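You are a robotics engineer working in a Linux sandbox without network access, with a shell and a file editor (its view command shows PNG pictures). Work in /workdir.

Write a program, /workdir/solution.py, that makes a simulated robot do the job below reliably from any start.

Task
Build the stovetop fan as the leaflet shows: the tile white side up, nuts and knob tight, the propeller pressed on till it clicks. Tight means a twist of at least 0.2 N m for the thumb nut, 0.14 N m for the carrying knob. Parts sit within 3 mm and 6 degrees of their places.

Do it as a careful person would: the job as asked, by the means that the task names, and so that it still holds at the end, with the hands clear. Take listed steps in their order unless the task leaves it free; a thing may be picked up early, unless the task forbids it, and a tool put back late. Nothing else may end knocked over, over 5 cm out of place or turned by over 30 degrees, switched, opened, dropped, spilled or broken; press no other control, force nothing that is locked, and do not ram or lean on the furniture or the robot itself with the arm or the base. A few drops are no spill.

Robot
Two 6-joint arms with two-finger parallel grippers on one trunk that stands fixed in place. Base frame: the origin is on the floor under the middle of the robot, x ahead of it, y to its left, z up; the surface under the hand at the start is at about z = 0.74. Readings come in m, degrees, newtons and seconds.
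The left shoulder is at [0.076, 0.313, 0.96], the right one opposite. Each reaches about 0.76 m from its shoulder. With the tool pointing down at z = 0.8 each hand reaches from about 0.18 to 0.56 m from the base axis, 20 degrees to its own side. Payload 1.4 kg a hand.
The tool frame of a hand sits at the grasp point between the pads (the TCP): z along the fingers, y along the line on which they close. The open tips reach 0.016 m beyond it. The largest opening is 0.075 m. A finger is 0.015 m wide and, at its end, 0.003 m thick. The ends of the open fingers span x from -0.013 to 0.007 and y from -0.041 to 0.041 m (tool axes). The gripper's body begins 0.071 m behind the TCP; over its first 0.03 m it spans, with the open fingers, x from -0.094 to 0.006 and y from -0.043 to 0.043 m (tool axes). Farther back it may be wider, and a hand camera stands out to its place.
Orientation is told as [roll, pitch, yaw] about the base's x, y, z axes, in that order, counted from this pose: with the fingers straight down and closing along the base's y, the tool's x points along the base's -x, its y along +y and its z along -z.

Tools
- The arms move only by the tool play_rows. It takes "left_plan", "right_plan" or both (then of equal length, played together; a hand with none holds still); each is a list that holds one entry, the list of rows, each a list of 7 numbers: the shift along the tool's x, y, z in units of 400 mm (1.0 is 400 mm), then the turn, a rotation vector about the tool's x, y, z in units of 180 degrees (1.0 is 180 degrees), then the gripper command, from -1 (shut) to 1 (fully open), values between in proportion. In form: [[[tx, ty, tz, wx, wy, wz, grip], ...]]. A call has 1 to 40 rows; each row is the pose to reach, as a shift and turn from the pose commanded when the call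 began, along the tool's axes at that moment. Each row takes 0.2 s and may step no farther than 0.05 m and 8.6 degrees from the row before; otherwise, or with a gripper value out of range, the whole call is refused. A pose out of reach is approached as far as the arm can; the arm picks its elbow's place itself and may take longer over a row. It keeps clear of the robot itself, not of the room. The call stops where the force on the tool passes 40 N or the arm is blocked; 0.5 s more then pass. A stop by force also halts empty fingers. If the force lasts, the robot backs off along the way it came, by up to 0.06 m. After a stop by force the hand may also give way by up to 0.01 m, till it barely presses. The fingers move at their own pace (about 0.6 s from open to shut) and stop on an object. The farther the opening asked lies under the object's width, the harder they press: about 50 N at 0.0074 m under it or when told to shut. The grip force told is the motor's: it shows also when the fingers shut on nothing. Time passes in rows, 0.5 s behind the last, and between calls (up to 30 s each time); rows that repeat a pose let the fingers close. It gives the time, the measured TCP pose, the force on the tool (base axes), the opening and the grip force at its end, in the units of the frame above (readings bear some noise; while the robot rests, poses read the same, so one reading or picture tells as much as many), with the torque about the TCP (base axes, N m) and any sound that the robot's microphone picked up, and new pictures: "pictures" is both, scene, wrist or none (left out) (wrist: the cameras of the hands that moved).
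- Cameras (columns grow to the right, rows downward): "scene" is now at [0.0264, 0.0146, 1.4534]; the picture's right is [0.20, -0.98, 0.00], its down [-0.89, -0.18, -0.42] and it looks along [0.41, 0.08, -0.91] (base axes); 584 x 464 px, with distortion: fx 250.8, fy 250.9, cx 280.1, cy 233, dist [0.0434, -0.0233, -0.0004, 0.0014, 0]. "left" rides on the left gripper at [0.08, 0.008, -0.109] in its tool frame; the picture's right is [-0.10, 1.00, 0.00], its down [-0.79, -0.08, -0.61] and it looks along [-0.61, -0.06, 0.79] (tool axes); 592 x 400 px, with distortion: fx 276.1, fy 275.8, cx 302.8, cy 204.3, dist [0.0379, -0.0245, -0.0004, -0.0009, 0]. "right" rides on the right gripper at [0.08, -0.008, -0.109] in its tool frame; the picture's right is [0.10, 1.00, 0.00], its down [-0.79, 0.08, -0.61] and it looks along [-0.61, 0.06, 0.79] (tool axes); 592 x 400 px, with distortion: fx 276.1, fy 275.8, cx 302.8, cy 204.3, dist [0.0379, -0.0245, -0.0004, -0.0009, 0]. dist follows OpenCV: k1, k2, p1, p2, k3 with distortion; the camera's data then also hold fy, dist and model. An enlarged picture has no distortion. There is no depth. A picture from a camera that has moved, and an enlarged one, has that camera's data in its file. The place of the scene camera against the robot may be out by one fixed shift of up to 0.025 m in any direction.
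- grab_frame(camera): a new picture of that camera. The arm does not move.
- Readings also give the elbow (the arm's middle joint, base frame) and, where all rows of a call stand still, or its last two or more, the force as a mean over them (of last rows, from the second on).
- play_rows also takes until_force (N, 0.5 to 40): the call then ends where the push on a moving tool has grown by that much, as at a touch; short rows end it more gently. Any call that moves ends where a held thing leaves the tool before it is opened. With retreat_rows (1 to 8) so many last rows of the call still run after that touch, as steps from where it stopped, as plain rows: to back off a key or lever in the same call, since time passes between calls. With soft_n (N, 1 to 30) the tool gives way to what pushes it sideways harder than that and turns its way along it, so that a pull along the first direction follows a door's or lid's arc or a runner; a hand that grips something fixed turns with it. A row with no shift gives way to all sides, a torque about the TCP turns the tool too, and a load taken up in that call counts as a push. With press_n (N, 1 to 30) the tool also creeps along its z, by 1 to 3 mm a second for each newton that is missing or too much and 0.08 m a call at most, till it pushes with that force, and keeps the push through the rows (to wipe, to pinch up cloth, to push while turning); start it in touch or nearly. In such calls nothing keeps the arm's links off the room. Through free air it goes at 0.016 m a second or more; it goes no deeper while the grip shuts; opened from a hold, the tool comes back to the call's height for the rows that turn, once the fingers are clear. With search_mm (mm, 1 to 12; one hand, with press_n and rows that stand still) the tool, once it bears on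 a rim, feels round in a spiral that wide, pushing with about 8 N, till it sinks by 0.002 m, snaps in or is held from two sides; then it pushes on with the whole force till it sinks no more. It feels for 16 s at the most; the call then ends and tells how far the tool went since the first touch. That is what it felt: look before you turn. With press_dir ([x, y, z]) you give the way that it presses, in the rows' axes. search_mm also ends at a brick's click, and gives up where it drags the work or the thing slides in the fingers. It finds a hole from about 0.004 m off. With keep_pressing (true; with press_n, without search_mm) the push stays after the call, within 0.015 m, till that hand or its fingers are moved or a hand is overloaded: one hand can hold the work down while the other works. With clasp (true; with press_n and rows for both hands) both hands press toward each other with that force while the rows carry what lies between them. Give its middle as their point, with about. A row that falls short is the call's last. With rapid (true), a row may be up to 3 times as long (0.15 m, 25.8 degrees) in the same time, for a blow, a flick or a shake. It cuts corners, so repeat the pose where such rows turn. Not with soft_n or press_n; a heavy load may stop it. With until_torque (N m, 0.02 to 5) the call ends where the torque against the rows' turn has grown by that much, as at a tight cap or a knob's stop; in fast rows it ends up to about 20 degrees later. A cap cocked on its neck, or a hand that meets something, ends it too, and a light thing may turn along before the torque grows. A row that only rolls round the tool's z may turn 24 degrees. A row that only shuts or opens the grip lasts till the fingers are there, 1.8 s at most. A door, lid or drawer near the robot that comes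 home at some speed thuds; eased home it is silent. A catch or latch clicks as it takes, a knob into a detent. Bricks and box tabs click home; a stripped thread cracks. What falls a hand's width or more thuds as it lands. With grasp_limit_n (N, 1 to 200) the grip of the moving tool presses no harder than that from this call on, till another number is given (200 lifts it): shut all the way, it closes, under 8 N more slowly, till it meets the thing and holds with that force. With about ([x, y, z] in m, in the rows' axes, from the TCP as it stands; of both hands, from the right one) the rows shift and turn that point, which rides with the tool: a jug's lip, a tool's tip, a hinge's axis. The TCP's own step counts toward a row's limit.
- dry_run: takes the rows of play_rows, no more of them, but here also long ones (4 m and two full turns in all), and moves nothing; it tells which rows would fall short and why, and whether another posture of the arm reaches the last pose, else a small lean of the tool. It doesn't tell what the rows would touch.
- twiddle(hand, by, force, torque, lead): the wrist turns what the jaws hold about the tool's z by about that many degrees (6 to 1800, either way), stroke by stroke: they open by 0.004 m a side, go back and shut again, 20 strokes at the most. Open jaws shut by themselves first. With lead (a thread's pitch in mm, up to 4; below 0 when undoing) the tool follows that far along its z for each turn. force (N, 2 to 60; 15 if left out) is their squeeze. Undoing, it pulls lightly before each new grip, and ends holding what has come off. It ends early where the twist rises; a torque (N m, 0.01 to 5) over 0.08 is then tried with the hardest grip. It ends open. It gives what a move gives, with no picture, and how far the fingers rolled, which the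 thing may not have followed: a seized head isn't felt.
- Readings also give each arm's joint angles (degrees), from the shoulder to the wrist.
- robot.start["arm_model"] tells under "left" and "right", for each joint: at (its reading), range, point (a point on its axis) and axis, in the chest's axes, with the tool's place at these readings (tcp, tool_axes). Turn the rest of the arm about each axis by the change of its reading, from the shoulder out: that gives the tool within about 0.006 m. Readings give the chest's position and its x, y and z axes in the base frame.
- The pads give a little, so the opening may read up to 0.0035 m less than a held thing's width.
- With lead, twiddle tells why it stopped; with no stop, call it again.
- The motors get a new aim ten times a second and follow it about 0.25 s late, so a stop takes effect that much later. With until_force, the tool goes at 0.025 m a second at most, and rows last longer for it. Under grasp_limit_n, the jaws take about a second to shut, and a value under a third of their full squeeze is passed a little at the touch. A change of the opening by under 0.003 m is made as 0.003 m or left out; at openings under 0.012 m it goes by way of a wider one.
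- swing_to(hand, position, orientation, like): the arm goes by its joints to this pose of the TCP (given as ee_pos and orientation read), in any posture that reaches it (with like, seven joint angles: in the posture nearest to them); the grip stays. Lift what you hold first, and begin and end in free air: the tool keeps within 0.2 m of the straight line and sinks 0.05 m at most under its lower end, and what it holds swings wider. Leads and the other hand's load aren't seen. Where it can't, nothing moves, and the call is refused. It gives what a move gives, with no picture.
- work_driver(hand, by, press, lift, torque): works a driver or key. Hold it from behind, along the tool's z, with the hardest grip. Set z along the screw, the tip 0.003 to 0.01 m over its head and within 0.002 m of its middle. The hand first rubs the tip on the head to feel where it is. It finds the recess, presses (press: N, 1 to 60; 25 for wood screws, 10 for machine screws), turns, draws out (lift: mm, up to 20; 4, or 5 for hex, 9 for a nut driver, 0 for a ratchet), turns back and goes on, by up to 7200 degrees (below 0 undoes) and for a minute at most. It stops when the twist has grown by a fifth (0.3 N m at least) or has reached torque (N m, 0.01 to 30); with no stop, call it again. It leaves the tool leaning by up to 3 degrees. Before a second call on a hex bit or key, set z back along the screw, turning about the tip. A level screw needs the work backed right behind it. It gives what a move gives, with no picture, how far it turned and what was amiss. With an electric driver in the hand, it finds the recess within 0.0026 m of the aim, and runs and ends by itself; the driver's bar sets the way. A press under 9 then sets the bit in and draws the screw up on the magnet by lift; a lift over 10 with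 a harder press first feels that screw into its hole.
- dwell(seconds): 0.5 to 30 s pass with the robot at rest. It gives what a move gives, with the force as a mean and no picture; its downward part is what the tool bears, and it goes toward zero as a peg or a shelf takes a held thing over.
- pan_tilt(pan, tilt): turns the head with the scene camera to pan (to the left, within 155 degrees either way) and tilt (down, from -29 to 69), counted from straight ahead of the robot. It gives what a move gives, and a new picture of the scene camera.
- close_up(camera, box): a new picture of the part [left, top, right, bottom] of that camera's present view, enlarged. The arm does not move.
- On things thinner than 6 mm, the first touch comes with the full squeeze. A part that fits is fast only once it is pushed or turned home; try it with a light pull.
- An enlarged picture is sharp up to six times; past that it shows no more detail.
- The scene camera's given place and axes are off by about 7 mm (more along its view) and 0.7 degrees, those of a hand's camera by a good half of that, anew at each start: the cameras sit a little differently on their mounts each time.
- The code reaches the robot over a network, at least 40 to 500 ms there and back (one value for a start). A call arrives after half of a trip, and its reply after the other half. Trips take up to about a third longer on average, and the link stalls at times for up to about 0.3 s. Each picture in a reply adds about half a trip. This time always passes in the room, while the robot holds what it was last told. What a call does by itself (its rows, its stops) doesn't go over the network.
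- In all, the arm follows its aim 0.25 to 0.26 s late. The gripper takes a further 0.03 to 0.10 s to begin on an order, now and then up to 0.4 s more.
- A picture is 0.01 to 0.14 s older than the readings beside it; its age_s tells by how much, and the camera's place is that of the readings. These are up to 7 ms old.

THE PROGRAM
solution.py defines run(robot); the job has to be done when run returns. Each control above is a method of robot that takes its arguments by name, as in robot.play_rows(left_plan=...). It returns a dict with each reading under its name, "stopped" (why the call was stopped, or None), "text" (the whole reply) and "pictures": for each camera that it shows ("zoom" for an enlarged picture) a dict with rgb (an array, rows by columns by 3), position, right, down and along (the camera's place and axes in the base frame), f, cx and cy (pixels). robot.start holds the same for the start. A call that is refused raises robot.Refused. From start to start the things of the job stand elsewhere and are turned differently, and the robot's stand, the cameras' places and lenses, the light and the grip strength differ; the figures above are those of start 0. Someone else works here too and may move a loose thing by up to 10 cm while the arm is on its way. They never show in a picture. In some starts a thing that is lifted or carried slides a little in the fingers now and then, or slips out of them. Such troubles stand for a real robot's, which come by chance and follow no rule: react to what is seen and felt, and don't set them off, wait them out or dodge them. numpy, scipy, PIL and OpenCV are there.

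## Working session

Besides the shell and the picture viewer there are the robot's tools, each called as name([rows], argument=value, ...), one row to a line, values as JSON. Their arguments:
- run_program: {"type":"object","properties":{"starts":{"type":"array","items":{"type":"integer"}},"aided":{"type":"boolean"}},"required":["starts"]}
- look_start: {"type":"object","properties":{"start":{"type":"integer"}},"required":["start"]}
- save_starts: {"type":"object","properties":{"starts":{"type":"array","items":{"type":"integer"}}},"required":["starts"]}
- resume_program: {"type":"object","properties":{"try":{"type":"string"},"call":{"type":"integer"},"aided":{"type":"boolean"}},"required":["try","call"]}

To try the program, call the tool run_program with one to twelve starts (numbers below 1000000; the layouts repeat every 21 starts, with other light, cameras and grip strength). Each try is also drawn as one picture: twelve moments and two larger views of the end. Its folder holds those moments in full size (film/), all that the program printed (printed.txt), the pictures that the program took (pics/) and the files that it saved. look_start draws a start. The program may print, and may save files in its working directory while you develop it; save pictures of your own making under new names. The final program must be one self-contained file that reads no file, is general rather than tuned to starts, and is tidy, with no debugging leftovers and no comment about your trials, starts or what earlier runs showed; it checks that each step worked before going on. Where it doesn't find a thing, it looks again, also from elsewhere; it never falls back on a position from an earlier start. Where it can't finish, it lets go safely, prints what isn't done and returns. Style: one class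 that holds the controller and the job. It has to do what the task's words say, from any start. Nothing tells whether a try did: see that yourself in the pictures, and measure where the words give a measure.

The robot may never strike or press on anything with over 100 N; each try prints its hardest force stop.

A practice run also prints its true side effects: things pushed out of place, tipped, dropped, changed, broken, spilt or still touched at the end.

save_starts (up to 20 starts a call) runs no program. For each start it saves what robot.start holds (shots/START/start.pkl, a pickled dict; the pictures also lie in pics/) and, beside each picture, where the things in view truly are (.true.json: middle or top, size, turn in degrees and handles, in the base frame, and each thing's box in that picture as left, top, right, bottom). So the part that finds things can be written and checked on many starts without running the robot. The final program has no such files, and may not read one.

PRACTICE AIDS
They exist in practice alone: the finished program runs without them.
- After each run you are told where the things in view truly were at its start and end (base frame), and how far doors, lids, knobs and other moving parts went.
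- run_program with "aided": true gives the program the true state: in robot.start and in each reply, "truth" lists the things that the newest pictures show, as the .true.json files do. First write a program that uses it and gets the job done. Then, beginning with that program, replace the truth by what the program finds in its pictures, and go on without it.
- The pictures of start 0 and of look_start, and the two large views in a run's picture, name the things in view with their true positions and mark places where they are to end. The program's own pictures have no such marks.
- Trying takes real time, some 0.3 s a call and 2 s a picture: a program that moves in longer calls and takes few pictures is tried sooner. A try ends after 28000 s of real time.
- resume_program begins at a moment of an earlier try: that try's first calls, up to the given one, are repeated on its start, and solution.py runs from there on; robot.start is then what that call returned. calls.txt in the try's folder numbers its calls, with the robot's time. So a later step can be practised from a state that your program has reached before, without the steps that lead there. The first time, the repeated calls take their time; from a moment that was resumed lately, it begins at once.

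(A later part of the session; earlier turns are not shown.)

```bash
cd /workdir; cat src/o_a_screwing.py src/o_z_pressing.py src/c_parts.py
```

```text
    # ------------------------------------------------------------ nuts and knob

    def sweep(self, arm, part, seat):
        """The tool's poses on the fan along the longest stroke in which it has room to turn the part on."""
        best = []
        for tilt in (0, 10):
            ways = [Way(arm.side, azimuth % 360, tilt) for azimuth in range(720, 0, -SWEEP_STEP)]
            efforts = dict(self.efforts(part, self.foot.pose @ seat, set(ways), 3, part.kind.width + 8))
            for easy, run in itertools.groupby(ways, lambda way: efforts.get(way, 99) - tilt < 30):
                run = list(run)
                if easy:
                    best = max(best, run[max(0, len(run) // 2 - 12):][:25], key=len)
        return [seat @ grasp(part.kind, way) for way in best]

    def twist(self, arm):
        """The torque with which the tool turns something on, the wrist's own friction included."""
        return -arm.torque @ self.tool(arm)[:3, 2]

    def straddle(self, arm, part, tool):
        """Centres the open fingers on a part of the fan; the tool's pose is given on the fan."""
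        for _ in range(4):
            self.look_at_fan(arm, apply(tool, part.kind.pad))
            goal = self.foot.pose @ tool
            if np.linalg.norm(apply(goal, part.kind.pad) - apply(self.tool(arm), part.kind.pad)) < 1.8:
                break
            self.nudge(arm, goal, part.kind.pad, np.diag([1, 1, 1, .5, .5, .2]), False)

    def run_down(self, arm, part, sweep, strokes):
        """Turns the part with so many strokes of a light grip, or till it begins to resist."""
        wide, light = part.kind.width + 8, part.width - 2
        path = [self.joints(arm, self.foot.pose @ tool) for tool in sweep]
        for _ in range(strokes):
            back = self.lead(arm, path[::-1], 1)
            forth = self.lead(arm, path[1:], 1, path[0], back[-1])
            part.height -= descent(sweep)
            self.insist(arm, [arm.aim, *back, back[-1], back[-1], *forth],
                        [wide] * (len(back) + 2) + [light] * (len(forth) + 1))
            if self.twist(arm) > RESISTING:
                part.height = 0
                break
        self.let_go(arm, wide)

    def tighten(self, arm, part, sweep, torque):
        """One stroke in small steps, with a hard grip that also presses the fan to the table. It ends
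        at the torque, or where the fingers or the fan slip."""
        self.follow(arm, [self.joints(arm, self.foot.pose @ tool) for tool in sweep[::-1]], 1, False)
        self.straddle(arm, part, sweep[0])
        self.grip(arm, 0)
        if abs(arm.width - part.kind.width) > 4:
            raise Setback(f"the fingers do not hold the {part.name}")
        tool, last, twists, turned, strained = self.tool(arm), arm.q, [0, 0], 0, 0
        axis = shift(*apply(tool, part.kind.pad))
        self.bear(arm, -PRESS * Z, part.kind.pad)
        self.insist(arm, self.lead(arm, [last] * 3, 1))
        while turned < SWEEP_STEP * (len(sweep) - 1) and strained < 22:
            if np.mean(twists[-2:]) > torque or twists[-1] > torque + .06:
                break
            step = np.clip(25 * (torque - max(twists[-1], part.twist)), 1.5, 9)
            turned, strained = turned + step, (strained + step) * (max(twists[-2:]) > RESISTING)
            q = self.joints(arm, axis @ turn(Z, -turned) @ inv(axis) @ tool)
            self.bear(arm, -PRESS * Z, part.kind.pad)
            self.insist(arm, self.lead(arm, [q], 1, last, arm.aim))
            last = q
            twists.append(self.twist(arm))
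        part.twist = max(np.convolve(twists, [.5, .5]).max(), max(twists) - .06)
        self.let_go(arm, part.kind.width + 8)

    def screw_down(self, part, seat, torque):
        """Runs a part that sits on its stud down the thread, and tightens it. Gives the arm that did it."""
        fan = self.foot
        arm, sweep = max(((arm, self.sweep(arm, part, seat @ shift(z=2.5))) for arm in self.arms.values()),
                         key=lambda choice: len(choice[1]))
        if len(sweep) < 5:
            raise Setback(f"there is no room to turn the {part.name}")
        self.park(self.other(arm))
        self.grip(arm, part.kind.width + 8)
        self.travel(arm, fan.pose @ shift(z=22) @ sweep[-1])
        self.look_at_fan(arm, seat[:3, 3], 15)
        self.slide(arm, fan.pose @ sweep[-1], free=False)
        while part.height - .35 > descent(sweep):
            self.look_at_fan(arm, seat[:3, 3])
            self.run_down(arm, part, sweep, int(min(part.height - .35, 2) / descent(sweep)))
        for _ in range(int(3 / descent(sweep))):
            if part.twist < torque - .05:
                self.look_at_fan(arm, seat[:3, 3])
                self.tighten(arm, part, sweep, torque)
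        tight, part.twist = part.twist >= torque - .05, min(part.twist, torque - .1)
        self.slide(arm, shift(z=25) @ self.tool(arm))
        if not tight:
            raise Setback(f"the {part.name} does not get tight")
        return arm
    # ------------------------------------------------------------ the propeller

    def shove(self, goal):
        """Slides the fan over the table to this pose, by its fins or else by its plate, unless it is about there."""
        fan, off = self.foot, to_twist(inv(self.foot.pose) @ goal)
        if np.hypot(*off[:2]) < 35 and abs(off[5]) < 15:
            return
        part, seat = (self.block, self.seats["block"]) if "block" in self.seats else (fan, np.eye(4))
        ways = [way for way in self.ways(part, (0, 20)) if part is fan or way.azimuth % 180]
        ways = [way for way in self.usable(part, fan.pose @ seat, ways, 2, 100)
                if joint_margin(self.joints(self.arms[way.side], goal @ seat @ grasp(part.kind, way))) > 8]
        if not ways:
            raise Setback("no hand can move the fan")
        arm, tool = self.arms[ways[0].side], seat @ grasp(part.kind, ways[0])
        self.park(self.other(arm))
        self.grip(arm, OPEN)
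        self.travel(arm, fan.pose @ shift(z=50) @ tool)
        self.look_at_fan(arm, apply(tool, part.kind.pad), 15)
        self.slide(arm, fan.pose @ tool, free=False)
        self.straddle(arm, part, tool)
        self.grip(arm, 0)
        self.slide(arm, upright(goal, fan.pose[2, 3]) @ inv(upright(fan.pose)) @ self.tool(arm), .3, False)
        fan.pose = upright(self.tool(arm) @ inv(tool), fan.pose[2, 3])
        self.let_go(arm, OPEN)
        self.slide(arm, shift(z=50) @ self.tool(arm))
        self.look_at_fan(arm, apply(tool, part.kind.pad), 15)

    def brace(self, arm, seat):
        """Grips the fins from behind, in line with this seat."""
        fan, block = self.foot, self.block
        tools = [shift(0, 18, seat[2, 3]) @ pointing(-90, tilt) @ shift(*-block.kind.pad) for tilt in (80, 70, 60)]
        tool = max(tools, key=lambda tool: min(10, joint_margin(self.joints(arm, fan.pose @ tool))))
        self.grip(arm, OPEN)
        self.travel(arm, fan.pose @ shift(y=40) @ tool)
        self.look_at_fan(arm, tool[:3, 3], 15)
        self.slide(arm, fan.pose @ tool, free=False)
        self.straddle(arm, block, tool)
        self.grip(arm, 0)
        if abs(arm.width - block.kind.width) > 5:
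            raise Setback("the fingers do not hold the fins")

    def thread_on(self, arm, seat, rise):
        """Steers the held part onto its shaft, as far as it slides freely. The joints that bear no
        weight advance it most surely."""
        point, pushes = arm.load.in_hand[:3, 3], 0
        self.slide(arm, self.hand_for(arm, seat @ shift(z=rise + 7)))
        for _ in range(50):
            x, y, z = self.watch(arm, seat)[:3, 3]
            pushes += z < rise - 1.5
            if z < 3.5 or pushes > 5:
                return z
            axes = (self.foot.pose @ seat)[:3, :3]
            weights = np.diag([1, 1, .5, .4, .4, .2]) @ np.kron(np.eye(2), axes.T)
            if np.hypot(x, y) < .9 + max(0, z - rise - 3) / 2 or pushes:
                goal = shift(*-axes @ [x, y + .5 * bool(pushes), 4]) @ self.tool(arm)
                self.nudge(arm, goal, point, weights, z > rise + 4, [1, 0, 0, bool(pushes), 1, 1])
            else:
                self.nudge(arm, self.hand_for(arm, seat @ shift(z=max(z, rise + 2.5))), point, weights)
        raise Setback(f"the {arm.load.name} does not go on its shaft")

    def squeeze(self, stances, force):
        """Both hands push toward each other along the fan's axis, from these joint angles."""
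        plans = {}
        for arm, sign in ((self.front, 1), (self.rear, -1)):
            self.bear(arm, sign * force * self.foot.pose[:3, 1] - 2 * Z, [0, 0, 10])
            aim = within_limits(stances[arm.side] + self.allowance(arm, arm.q))
            plans[arm.side + "_plan"] = [self.rows(arm, [*np.linspace(arm.aim, aim, 9)[1:], aim, aim], [0] * 10)]
            arm.aim = aim
        reply = self.call("play_rows", **plans)
        if reply["stopped"]:
            for arm in self.arms.values():
                arm.aim = arm.q
        return reply

    def press_on(self, part, seat):
        """One hand holds the fins, and the other presses the part on its shaft, harder and harder till it clicks."""
        fan, front, rear = self.foot, self.front, self.rear
        self.bring(part, seat, 12, (-10, -20), [front.side])
        self.post(rear, apply(seat, [0, 0, 16]), (25, 35, 15), (40,), 290)
        self.enlist(self.head, apply(seat, [0, 0, 16]))
        self.watch(front, seat, 15)
        self.thread_on(front, seat, 11.8)
        fan.pose, self.viewers = rear.fan, []
        self.brace(rear, seat)
        stances = {side: arm.q for side, arm in self.arms.items()}
        for force in range(4, 57, 4):
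            reply = self.squeeze(stances, force)
            if reply.get("heard") or reply["stopped"]:
                break
        for share in (.5, 0):
            self.squeeze(stances, force * share)
        if not reply.get("heard"):
            raise Setback(f"the {part.name} does not click")
        self.release(front, part.kind.opening)
        self.let_go(rear, OPEN)
        for arm in (front, rear):
            self.slide(arm, self.tool(arm) @ shift(z=-40))
        self.park(rear)
        return front
# ---------------------------------------------------------------- the parts
# Each part's origin is on its underside; the front of the fan is -y.

def square(half):
    return rectangle(-half, half, -half, half)


def foot_shape():
    base = rounded([(64.9, 49.8), (-64.9, 49.8), (-64.9, -30.2), (-40, -86.9), (40, -86.9), (64.9, -30.2)], 13.7)
    ring = union(rim(circle(23.1), 7.7, 2, .6, up=-1), rim(circle(23.1), 11.9, 2, .6, crease=1),
                 rim(circle(20.5), 12.6, 2, .6, hole=True, crease=1))
    return union(prism(base, 0, 7.3, 3, cue=DARK), solid(rectangle(-24, 24, -15, 15), 8, 66),
                 solid(rectangle(-38, 38, -15, 15), 8, 16), solid(rectangle(-36, 36, -15, 15), 56, 66),
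                 prism(rectangle(-74.7, 74.7, -25.6, 25.6), 66.3, 73.4, 2.5, cue=DARK),
                 *[prism(circle(3, x), 73.4, 102, 1.5, top=0, bottom=0, cue=LIGHT) for x in (-60, 60)],
                 rim(square(23.7), 76, 3, .3), rim(square(23.7), 73.4, 3, .3, up=-1), rim(square(20.7), 76, 3, .3, hole=True),
                 moved(ring, shift(y=-58)))


def block_shape():
    fins = [rim(rectangle(x - 1.2, x + 1.2, -25.9, 25.9), 87.7, 3, .5) for x in np.linspace(-22.7, 22.7, 7)]
    lips = [prism(rectangle(x - 3.8, x + 3.8, -32.7, -29.8), 39.5, 67.6, 2, bottom=0, cue=DARK) for x in (-19.4, 19.4)]
    walls = [solid(rectangle(x - 2, x + 2, -29.9, -25.9), 39.5, 65.6) for x in (-21.4, 21.4)]
    return union(prism(rectangle(-75, 75, -26, 26), 0, 6.4, 2.5, bottom=.3, sides=.3),
                 *[rim(circle(3.5, x), 6.4, 1.2, hole=True) for x in (-60, 60)],
                 prism(rectangle(-23.9, 23.9, -25.9, 25.9), 6.4, 87.4, 3, top=0, bottom=0, sides=.4), *fins,
                 prism(rectangle(-23.8, 23.8, -9, 9), 87.7, 91.4, 2, bottom=0, sides=0),
                 prism(circle(2.9), 91.4, 100, 1.5, top=0, bottom=0, sides=.4), *lips, *walls,
                 prism(rectangle(-23.4, 23.4, -32.6, -25.9), 36, 39.5, 2, cue=DARK))


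def pocket_evidence(block, pose, picture, blockers):
    """Above zero if the picture shows the block's pocket where this pose has it, below zero if it does not."""
    pose = fit_pose(block, pose, [picture], leeway([3, 3, 3, 1, 1, 2]), blockers, 1.5)[0]
    edges = visible_edges(block, pose, picture, blockers)
    edges["offset"], edges["merit"] = edge_candidates(picture, edges, 4)
    trust = match_edges(edges, edges["pixel"], np.hypot(.6, .15 * edges["scale"]))[1]
    telling = (edges["point"][:, 1] < -26.5) & (np.abs(block["tangent"][edges["index"], 2]) < .5)
    return (trust - .37) @ (edges["weight"] * telling)


def motor_shape():
    shaft = union(prism(circle(1.9), 29, 42.7, 1, top=.3, bottom=0, sides=.3), rim(circle(5), 29, 1, .5))
    return union(prism(rectangle(-18.9, 18.9, -3, 0), .5, 29.5, 1.2, top=.6, bottom=0, sides=.15),
                 moved(rounded_box([14.8, 12, 15], 2.5, 1.2, WARM), shift(0, -15, 15)),
                 moved(shaft, shift(z=15) @ turn(X, 90)))


def propeller_shape():
    side = np.c_[[10, 25, 40, 52, 64, 74, 78, 79.2], [5.5, 10.8, 16.5, 19.2, 17.9, 15.5, 10.1, 5]]
    blade = prism(np.r_[side * [1, -1], side[::-1]], -.5, .5, 3, sides=0, cue=WARM)
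    blade = moved(dict(blade, crease=0 * blade["crease"]), shift(z=7.4) @ turn(X, 17.6))
    return union(*[moved(blade, turn(Z, angle)) for angle in (0, 90, 180, 270)],
                 prism(circle(10.4), 0, 25.5, 1, top=0, bottom=.3, cue=DARK),
                 rim(circle(10.4), 25.5, 1, cue=DARK, crease=0), rim(circle(6.5), 29.3, 1, .5, cue=DARK, crease=0))


def kind(shape, colour, spread, size, middle, period, width, grip, floor, azimuths=range(0, 360, 15), pad=(0, 0, 11),
         slack=(2.5, 4), widest=None, weight=0):
    """A kind of part. It shows as a patch of that colour and size round its middle, and looks the
    same after a turn by its period (0: any turn). It is that wide where it is gripped (or widest,
    if the fingers meet a flange), with the tool's point pad at its point grip, the finger tips above
    its floor, from one of the azimuths. It counts as seated if it is shifted and tilted by less
    than the slack."""
    gripped = np.linalg.norm(shape["point"][:, :2] - grip[:2], axis=1) < width / 2 + 1
    return SimpleNamespace(shape=shape, colour=colour, spread=spread, size=size, middle=np.array(middle, float),
                           period=period, width=width, grip=grip, floor=floor, azimuths=azimuths, pad=np.array(pad),
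                           slack=slack, keyed=len(azimuths) <= 4, opening=min(75, width + 30),
                           widest=widest or width, weight=weight, top=shape["point"][gripped, 2].max(),
                           rest=np.eye(4), onto=None, white=colour == WHITE or None)


WHITE, BRASS = (.29, -.03, .5), (.52, .6, -.05)
KINDS = {
    "foot": kind(foot_shape(), (.33, -.04, -.85), (.15, .12, .3), 110, (0, -8, 40), 360,
                 51.4, (0, 0, 70), 50, (0, 180), (-4, 0, 3), weight=5.5),
    "propeller": kind(propeller_shape(), BRASS, (.15, .2, .45), 150, (0, 0, 8), 90, 20.8, (0, 0, 21), 13),
    "block": kind(block_shape(), (.36, .07, .05), (.15, .15, .3), 100, (0, 0, 35), 360,
                  49.8, (0, 0, 79), 70, (0, 90, 180, 270), (-2, 0, 7), weight=3),
    "motor": kind(motor_shape(), (1.07, .08, -.5), (.25, .15, .4), 34, (0, -14, 20), 360,
                  30, (0, -18, 15), 4, (90,), (0, 0, 10), widest=38),
    "tile": kind(union(prism(square(20.1), 9.5, 10.2, 1.5, bottom=0, sides=0, cue=LIGHT),
                       prism(square(19.8), 0.3, 6.6, 1.5, top=0, cue=WARM), solid(square(19), 6, 9.5)),
                 WHITE, (.15, .12, .25), 40, (0, 0, 9), 90, 40, (0, 0, 7), 4.5, (0, 90, 180, 270), slack=(1.6, 2.5)),
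    "thermometer": kind(union(lathe([(18.5, 0, .7, 0), (19, 1, 1, .5), (19, 12.7, 1, .7), (17.6, 14.25, 1, .7)], 1.5, WARM),
                              rim(circle(16.3), 14.5, 1.2, 1.5, cue=LIGHT, crease=.7)),
                        WHITE, (.18, .18, .25), 34, (0, 0, 14), 0, 38, (0, 0, 9), 3.7),
    "knob": kind(lathe([(9, 0, 1, .4), (9, 9.6, 1, .1), (14.9, 13.5, 1, .3), (14.9, 25.1, 1, .15), (8, 28.9, .6, 0)], 1, WARM),
                 (.5, .25, .15), (.13, .13, .3), 32, (0, 0, 21), 0, 30, (0, 0, 18), 12, slack=(2.8, 9)),
    "spacer": kind(union(prism(circle(10.95), .3, 9.5, .9, cue=WARM), rim(circle(3.45), 9.5, .9, hole=True)),
                   (.78, .43, -.2), (.13, .15, .3), 22, (0, 0, 7), 0, 22, (0, 0, 7), 2),
    "nut": kind(union(prism(circle(13.5), 4.05, 13.05, 1, cue=WARM), rim(circle(3.15), 14.15, .7, hole=True),
                      prism(circle(7.65), 0, 2.5, 1, top=0, cue=WARM), rim(circle(3.4), 0, .7, hole=True, up=-1)),
                BRASS, (.2, .27, .45), 27, (0, 0, 11), 0, 26.7, (0, 0, 8), 3, range(0, 360, 10), slack=(2.8, 9)),
}


def tipped(base, rest, onto=None, period=360):
    """A kind of part as it lies after a fall, turned by rest. Tipped by a quarter turn toward its x,
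    it comes to lie as the kind onto, or else upright."""
    rest = shift(*-apply(rest, base.grip)[:2], -apply(rest, base.shape["point"])[:, 2].min()) @ rest
    shape = moved(base.shape, rest)
    middle = shape["point"].mean(0) * [period == 360, period == 360, 1.3]
    grip, azimuths = (-2 * X, (0, 180)) if period == 360 else (2 * Z, base.azimuths)
    fallen = kind(shape, (.55, .3, -.2), (.45, .5, .7), base.size, middle, period, base.width, apply(rest, base.grip) + grip,
                  2.5, azimuths, base.pad, widest=base.widest, weight=base.weight)
    fallen.rest, fallen.onto, fallen.white = rest, onto or base, False if base.white and period < 360 else None
    return fallen


def ways_to_lie(name):
    """A part upright, and as it may lie after a fall."""
    base, back = KINDS[name], turn(Y, -90)
    if name == "block":
        return [base, *[tipped(base, back @ turn(Z, yaw)) for yaw in (90, -90)]]
    if name == "motor":
        flat = tipped(base, back @ turn(Z, 90))
        return [base, flat, tipped(base, turn(Y, -100) @ turn(Z, 90) @ flat.rest, flat)]
    if name in ("foot", "propeller"):
        return [base]
    on_edge = tipped(base, back)
    return [base, on_edge] + [tipped(base, back @ back, on_edge, base.period)] * (name != "spacer")


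LYING = {name: ways_to_lie(name) for name in KINDS}
Way = namedtuple("Way", "side azimuth tilt")    # a way to grip a part


def grasp(kind, way):
    """The tool's pose in a part's frame when it grips the part."""
    pose = shift(*kind.grip) @ pointing(way.azimuth, way.tilt) @ shift(*-kind.pad)
    return shift(z=max(0, kind.floor - apply(pose, [[7, 0, 16], [-4.3, 0, 16]])[:, 2].min())) @ pose


def centred(in_hand, hold):
    """A part's pose in the hand once the pads have drawn it to their middle and square to them."""
    return from_twist(to_twist(in_hand @ hold) * [1, 0, 1, 0, 1, 0]) @ inv(hold)


def backed(tool):
    """The pose from which the tool comes to a grip."""
    return shift(z=20) @ tool @ shift(z=-20)


def is_seated(kind, error, travel=0):
    """Whether a part that is this far off its seat sits in it; it may be higher or lower by the travel."""
    (x, y, z), (shifted, tilted) = error[:3, 3], kind.slack
    return np.linalg.norm([x, y, max(0, abs(z) - travel)]) < shifted and angle_between(error[:3, 2], Z) < tilted
```

```bash
cd /workdir; cat src/m_handling.py
```

```text
    # ------------------------------------------------------------ picking up and putting down

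    def resting(self, part):
        """The pose of a loose part, level and, unless it lies on the fan, on the table."""
        x, y, _ = apply(inv(self.foot.pose), part.pose[:3, 3])
        on_fan = self.foot.fitted and part is not self.foot and abs(x) < 75 and -87 < y < 50
        return upright(part.pose, max(part.pose[2, 3], TABLE + 8) if on_fan else TABLE)

    def efforts(self, part, pose, ways, spare, opening, obstacles=None):
        """Yields those ways to grip the part that have room at this pose, and how awkward they are."""
        on_fan = [self.foot] if pose[2, 3] > TABLE + 4 else []
        obstacles, balls = obstacles or self.obstacles([part, *on_fan], 7), gripper_balls(opening)
        near = pack([planes @ inv(place) for shape, place in [(part.shape, pose), *[(fan.shape, fan.pose) for fan in on_fan]]
                     for planes in shape["solids"]])
        for way in ways:
            arm, hold = self.arms[way.side], pose @ grasp(part.kind, way)
            q = self.joints(arm, hold)
            if joint_margin(q) <= spare:
                continue
            over = self.joints(arm, backed(hold) if on_fan else shift(z=15) @ backed(hold))
            margin = min(joint_margin(q), joint_margin(over) + 3)
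            if margin > spare:
                placed, raised = (arm_balls(arm.side, angles + arm.offsets, np.r_[balls, SIGHT]) for angles in (q, over))
                if clearance(np.r_[placed, raised], obstacles) > 1.5 and clearance(placed[:-len(SIGHT)], near) > 1.5:
                    yield way, abs(way.tilt) + 2 * max(0, 20 - margin) + abs(q[5]) / 8 + abs(q[4] - 90) / 8

    def usable(self, part, pose, ways, spare=4, choice=25, opening=None, obstacles=None):
        """Those ways to grip the part that have room at this pose, the easiest first. The more
        setbacks a step has had, the more the order is left to chance."""
        rated = {way: effort + self.random.uniform(0, 5 * self.setbacks)
                 for way, effort in self.efforts(part, pose, ways, spare, opening or part.kind.opening, obstacles)}
        return [way for way in sorted(rated, key=rated.get) if rated[way] < min(rated.values()) + choice]

    def grips(self, part, obstacles=None):
        """The few easiest ways in which each hand can grip the part where it stands."""
        return [way for side in SIDES
                for way in self.usable(part, self.resting(part), self.ways(part, TILTS, [side]), obstacles=obstacles)[:4]]

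    def ways(self, part, tilts=TILTS, sides=SIDES):
        return [Way(side, azimuth, tilt) for side in sides for azimuth in part.kind.azimuths for tilt in tilts]

    def in_site(self, part, pose):
        """Whether the part would be in the way of the fan or of the hand in front of it, or be boxed in by the fan."""
        x, y, _ = apply(inv(SITE) @ pose, part.shape["point"][::8]).T
        if np.any((np.abs(x) < 100) & (y > -230) & (y < 95)):
            return True
        return np.hypot(x, y).min() < 200 and not any(self.efforts(
            part, pose, self.ways(part, (20, 35, 0)), 8, part.kind.opening, self.obstacles(self.parts, 7, FAN_ROOM)))

    def is_vacant(self, part, pose, keep_clear):
        """Whether the part can stand at this pose, clear of the other parts, of some points and of the building site."""
        points = apply(pose, part.shape["point"][::8])[:, :2]
        others = [apply(other.pose, other.shape["point"][::8]) for other in self.parts
                  if other is not part and other.pose is not None and other.hand is None]
        return (all(cdist(points, other[:, :2]).min() > 35 for other in [*others, *keep_clear])
                and (part is self.foot or not self.in_site(part, pose)))

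    def plan_hop(self, part, ways, wanted=None, keep_clear=()):
        """One of the ways to grip the part, and a place to put it from which it can be gripped as
        wanted, or at least more easily than now."""
        @functools.cache
        def worth(x, y, yaw):
            pose = standing(x, y, yaw)
            if not self.is_vacant(part, pose, keep_clear):
                return 0
            return 2 if wanted is None or any(self.efforts(part, pose, wanted, 14, part.kind.opening)) else 1

        spots = sorted(SPOTS, key=lambda spot: np.linalg.norm(spot - part.pose[:2, 3]))
        best = (-np.inf, None, None)
        for spot, way in itertools.product(spots, ways):
            outward = heading(spot - shoulder(way.side)[:2]) - way.azimuth
            for swing in (0, -20, 20, -40, 40, -60, 60, -70, 70, -85, 85):
                pose = standing(*spot, outward + swing)
                merit = worth(*spot, (outward + swing) * bool(part.kind.period))
                score = self.random.random() * 30 - np.linalg.norm(spot - [400, 0]) / 5 + abs(swing) / 4
                if (merit == 2 or merit and score > best[0]) and self.usable(part, pose, [way], 8):
                    if merit == 2:
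                        return way, pose
                    best = (score, way, pose)
        if best[1] is None:
            raise Setback(f"there is no place to put the {part.name}")
        return best[1:]

    def hop(self, part, wanted=None, keep_clear=()):
        """Moves a part on the table toward where it can be gripped as wanted."""
        ways = self.grips(part)
        if ways:
            way, pose = self.plan_hop(part, ways, wanted, keep_clear)
            self.pick(part, way)
            self.put(part, pose)
        elif keep_clear:
            raise Setback(f"no hand can take the {part.name}")
        else:
            self.make_reachable(part)

    def make_reachable(self, part):
        """For a part that no hand can grip: moves aside what is in the way, or draws the part nearer."""
        others = [other for other in self.parts if other is not part and not other.fitted and other.pose is not None]
        pose, choices = self.resting(part), []
        courses = [(self.arms[way.side], [pose @ grasp(part.kind, way), shift(z=15) @ backed(pose @ grasp(part.kind, way))],
                    np.r_[gripper_balls(part.kind.opening), SIGHT])
                   for way in self.grips(part, self.obstacles([part, *others], 7))]
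        for arm, tools, balls in courses or self.drags(part):
            swept = np.concatenate([arm_balls(arm.side, inverse(arm.side, tool), balls) for tool in tools])
            blockers = [other for other in others if clearance(swept, pack(moved(other.shape, other.pose)["solids"])) < 10]
            choices.append((sum(other.kind.size for other in blockers), blockers, swept, arm, tools))
        if not choices:
            raise Setback(f"no hand can reach the {part.name}")
        _, blockers, swept, arm, tools = min(choices, key=lambda choice: choice[0])
        if blockers:
            self.hop(blockers[0], None, [swept[swept[:, 2] - swept[:, 3] < TABLE + 110]])
        else:
            self.draw_nearer(part, arm, tools)

    def drags(self, part):
        """Yields the ways to draw the part nearer, with the shut fingers sloping over its far edge: the
        arm, the poses of its tool, and the balls of all that moves."""
        pose, points = self.resting(part), part.shape["point"]
        crown = apply(pose, points[np.abs(points[:, 2] - part.kind.top) < 5])
        middle = apply(pose, [*part.kind.grip[:2], part.kind.top])
        for arm, swing, roll, tilt in itertools.product(self.arms.values(), (0, -20, 20), (90, -90), (52, 58)):
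            frame = standing(*middle[:2], heading(middle - shoulder(arm.side)) + swing, middle[2])
            edge = max(apply(inv(frame), crown), key=lambda point: (abs(point[1]) < 8, point @ [1, 0, 1.4]))
            tool = frame @ shift(edge[0] + 8, 0, edge[2] - 1.5) @ pointing(0, tilt) @ turn(Z, roll) @ shift(z=-TIP[2])
            tools = [shift(*-frame[:3, 0] * distance) @ tool for distance in (0, 35, 70)]
            if all(joint_margin(self.joints(arm, tool)) > 2 for tool in tools):
                yield arm, tools, np.r_[gripper_balls(0), part_balls(part.shape, inv(tool) @ pose)]

    def draw_nearer(self, part, arm, tools):
        """Presses the shut fingers lightly on the far edge of the part and draws it along the table."""
        believed, way = part.pose[:3, 3], (tools[-1] - tools[0])[:3, 3]
        self.park(self.other(arm))
        self.grip(arm, 0)
        for move, up, reach in ((self.travel, 40, 22), (self.slide, 12, 6)):
            move(arm, shift(*part.pose[:3, 3] - believed + up * Z) @ tools[0])
            self.approach(part, arm, reach)
        tool = shift(*part.pose[:3, 3] - believed) @ tools[0]
        self.slide(arm, tool, .2, False)
        self.bear(arm, -3.5 * Z, [0, 0, TIP[2]])
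        self.slide(arm, tool, .2, False)
        self.slide(arm, shift(*way) @ tool, .15, False)
        self.ease(arm)
        self.slide(arm, shift(z=40) @ self.tool(arm))
        part.pose = shift(*way) @ part.pose
        self.approach(part, arm, 25)

    def tip_over(self, part):
        """Takes a fallen part with the tool sloping one way, and puts it down with the tool sloping the
        other way. Where the slopes fall short of a quarter turn, it comes down a little cocked."""
        way = self.fetch(part, tipping_ways(part.kind))
        change = turn(Z, way.azimuth + 180 * (way.tilt < 0)) @ part.kind.rest @ inv(part.kind.onto.rest)
        part.in_hand, part.hold = part.in_hand @ change, inv(change) @ part.hold
        self.lay(part, part.kind.onto, part.pose)
        part.way = Way(way.side, round(heading(part.hold[:3, 1]) - 90), steepest(part.kind, way.tilt - 90 * np.sign(way.tilt)))
        place = self.plan_hop(part, [part.way], tipping_ways(part.kind) if part.kind.onto else None)[1]
        pose = place @ grasp(part.kind, part.way) @ part.in_hand
        self.put(part, shift(z=TABLE - apply(pose, part.shape["point"])[:, 2].min()) @ pose)

    def make_ready(self, part):
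        """Finds a part that is lost, and sets it upright if it has fallen over."""
        if part.pose is None:
            self.search(part)
        if part.name in self.fallen:
            self.examine(part)
        while part.kind.onto:
            self.tip_over(part)
        if part is self.block:
            self.find_front(part)

    def fetch(self, part, wanted):
        """Gets the part into a hand in one of the wanted ways, with regrips on the table as needed."""
        for _ in range(7):
            ways = self.usable(part, self.resting(part), wanted, 8)
            if ways:
                self.pick(part, ways[0])
                return ways[0]
            self.hop(part, wanted)
        raise Setback(f"the {part.name} does not come to lie as needed")

    def pick(self, part, way):
        arm, kind = self.arms[way.side], part.kind
        hold, self.handled = grasp(kind, way), part.name
        self.park(self.other(arm))
        self.grip(arm, kind.opening)
        self.travel(arm, shift(z=15) @ backed(part.pose @ hold))
        self.approach(part, arm, 22)
        self.slide(arm, backed(upright(part.pose) @ hold))
        self.approach(part, arm, 6)
        self.slide(arm, upright(part.pose) @ hold, free=False)
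        for attempt in range(8):
            if not self.sight(part, arm.side, 3):
                raise Setback(f"the {part.name} is not between the fingers")
            goal = upright(part.pose) @ hold
            miss = (apply(goal, kind.pad) - apply(self.tool(arm), kind.pad)) * [1, 1, 2]
            if np.linalg.norm(miss) < 1.8 + attempt / 5 + kind.size / 100:
                break
            self.nudge(arm, goal, kind.pad, np.diag([1, 1, 2, .7, .7, .7]), False)
        self.grip(arm, 0)
        part.in_hand, part.hold = centred(inv(self.tool(arm)) @ upright(part.pose), hold), hold
        part.hand, part.way, part.width, part.clarity, part.fitted, arm.load = arm, way, arm.width, .8, False, part
        self.inspect(arm, doubt=4)
        arm.bare_sag, arm.moves = arm.sag, np.full(6, 0 if kind.size > 50 else 2)
        self.slide(arm, shift(z=40) @ self.tool(arm) @ shift(z=-10))
        self.inspect(arm, doubt=4)

    def inspect(self, arm, picture=None, strict=True, doubt=.5):
        """Checks that the hand holds its part, and finds how it sits between the fingers. It is taken
        to have slid by no more than the doubt, unless a pose farther off fits much better."""
        part = arm.load
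        if arm.width < 3 or strict and not part.kind.width - 5 < arm.width < part.kind.widest + 2.5:
            raise Setback(f"the fingers do not hold the {part.name}")
        picture = picture or self.zoom(arm.side, apply(self.tool(arm) @ part.in_hand, part.shape["point"]), 6)
        pad = self.tool(arm) @ shift(*part.kind.pad)
        pose, expected = self.tool(arm) @ part.in_hand, self.tool(arm) @ centred(part.in_hand, part.hold)

        def known(slid):
            return [picture], leeway([slid, .4, slid, .7, min(4, 2 * slid), 1], inv(pose) @ pad), self.blockers([part])

        found, quality = fit_pose(part.shape, pose, *known(doubt), .55 + doubt / 8, expected)
        if quality < part.clarity - .1:
            guesses = [pad @ turn(Y, angle) @ inv(pad) @ pose for angle in range(-20, 21, 5)]
            other, merit = max(fit_pose(part.shape, pose, *known(4), 3, expected),
                               search_pose(part.shape, guesses, *known(4)), key=lambda fit: fit[1])
            if merit > quality + .1:
                found, quality = other, merit
        if quality >= SEEN - .07:
            part.in_hand, part.clarity = inv(self.tool(arm)) @ found, quality
        elif strict:
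            raise Setback(f"the {part.name} does not show between the fingers")

    def put(self, part, pose):
        """Stands the held part on the table."""
        arm = part.hand
        self.travel(arm, shift(z=30) @ pose @ inv(part.in_hand))
        self.inspect(arm, strict=False)
        self.slide(arm, shift(z=6) @ pose @ inv(part.in_hand))
        self.slide(arm, shift(z=-4) @ pose @ inv(part.in_hand), .1, False)
        self.release(arm, part.kind.opening)
        part.pose, part.fitted = upright(part.pose, TABLE), False
        self.withdraw(arm)
        self.approach(part, arm, 10)

    def release(self, arm, opening):
        part = arm.load
        part.pose, part.hand, part.fitted, arm.load = self.tool(arm) @ part.in_hand, None, True, None
        arm.sag = arm.bare_sag
        self.let_go(arm, opening)

    def withdraw(self, arm):
        self.slide(arm, backed(self.tool(arm)))

    def set_up_foot(self):
        """Clears the building site and stands the foot on it."""
        for part in self.parts[1:] * 3:
            if part.pose is not None and self.in_site(part, self.resting(part)):
                self.hop(part)
        self.make_ready(self.foot)
        self.fetch(self.foot, self.usable(self.foot, SITE, self.ways(self.foot), 8, 100))
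        self.put(self.foot, SITE)
        self.calibrate()
        self.foot.fitted = True
```

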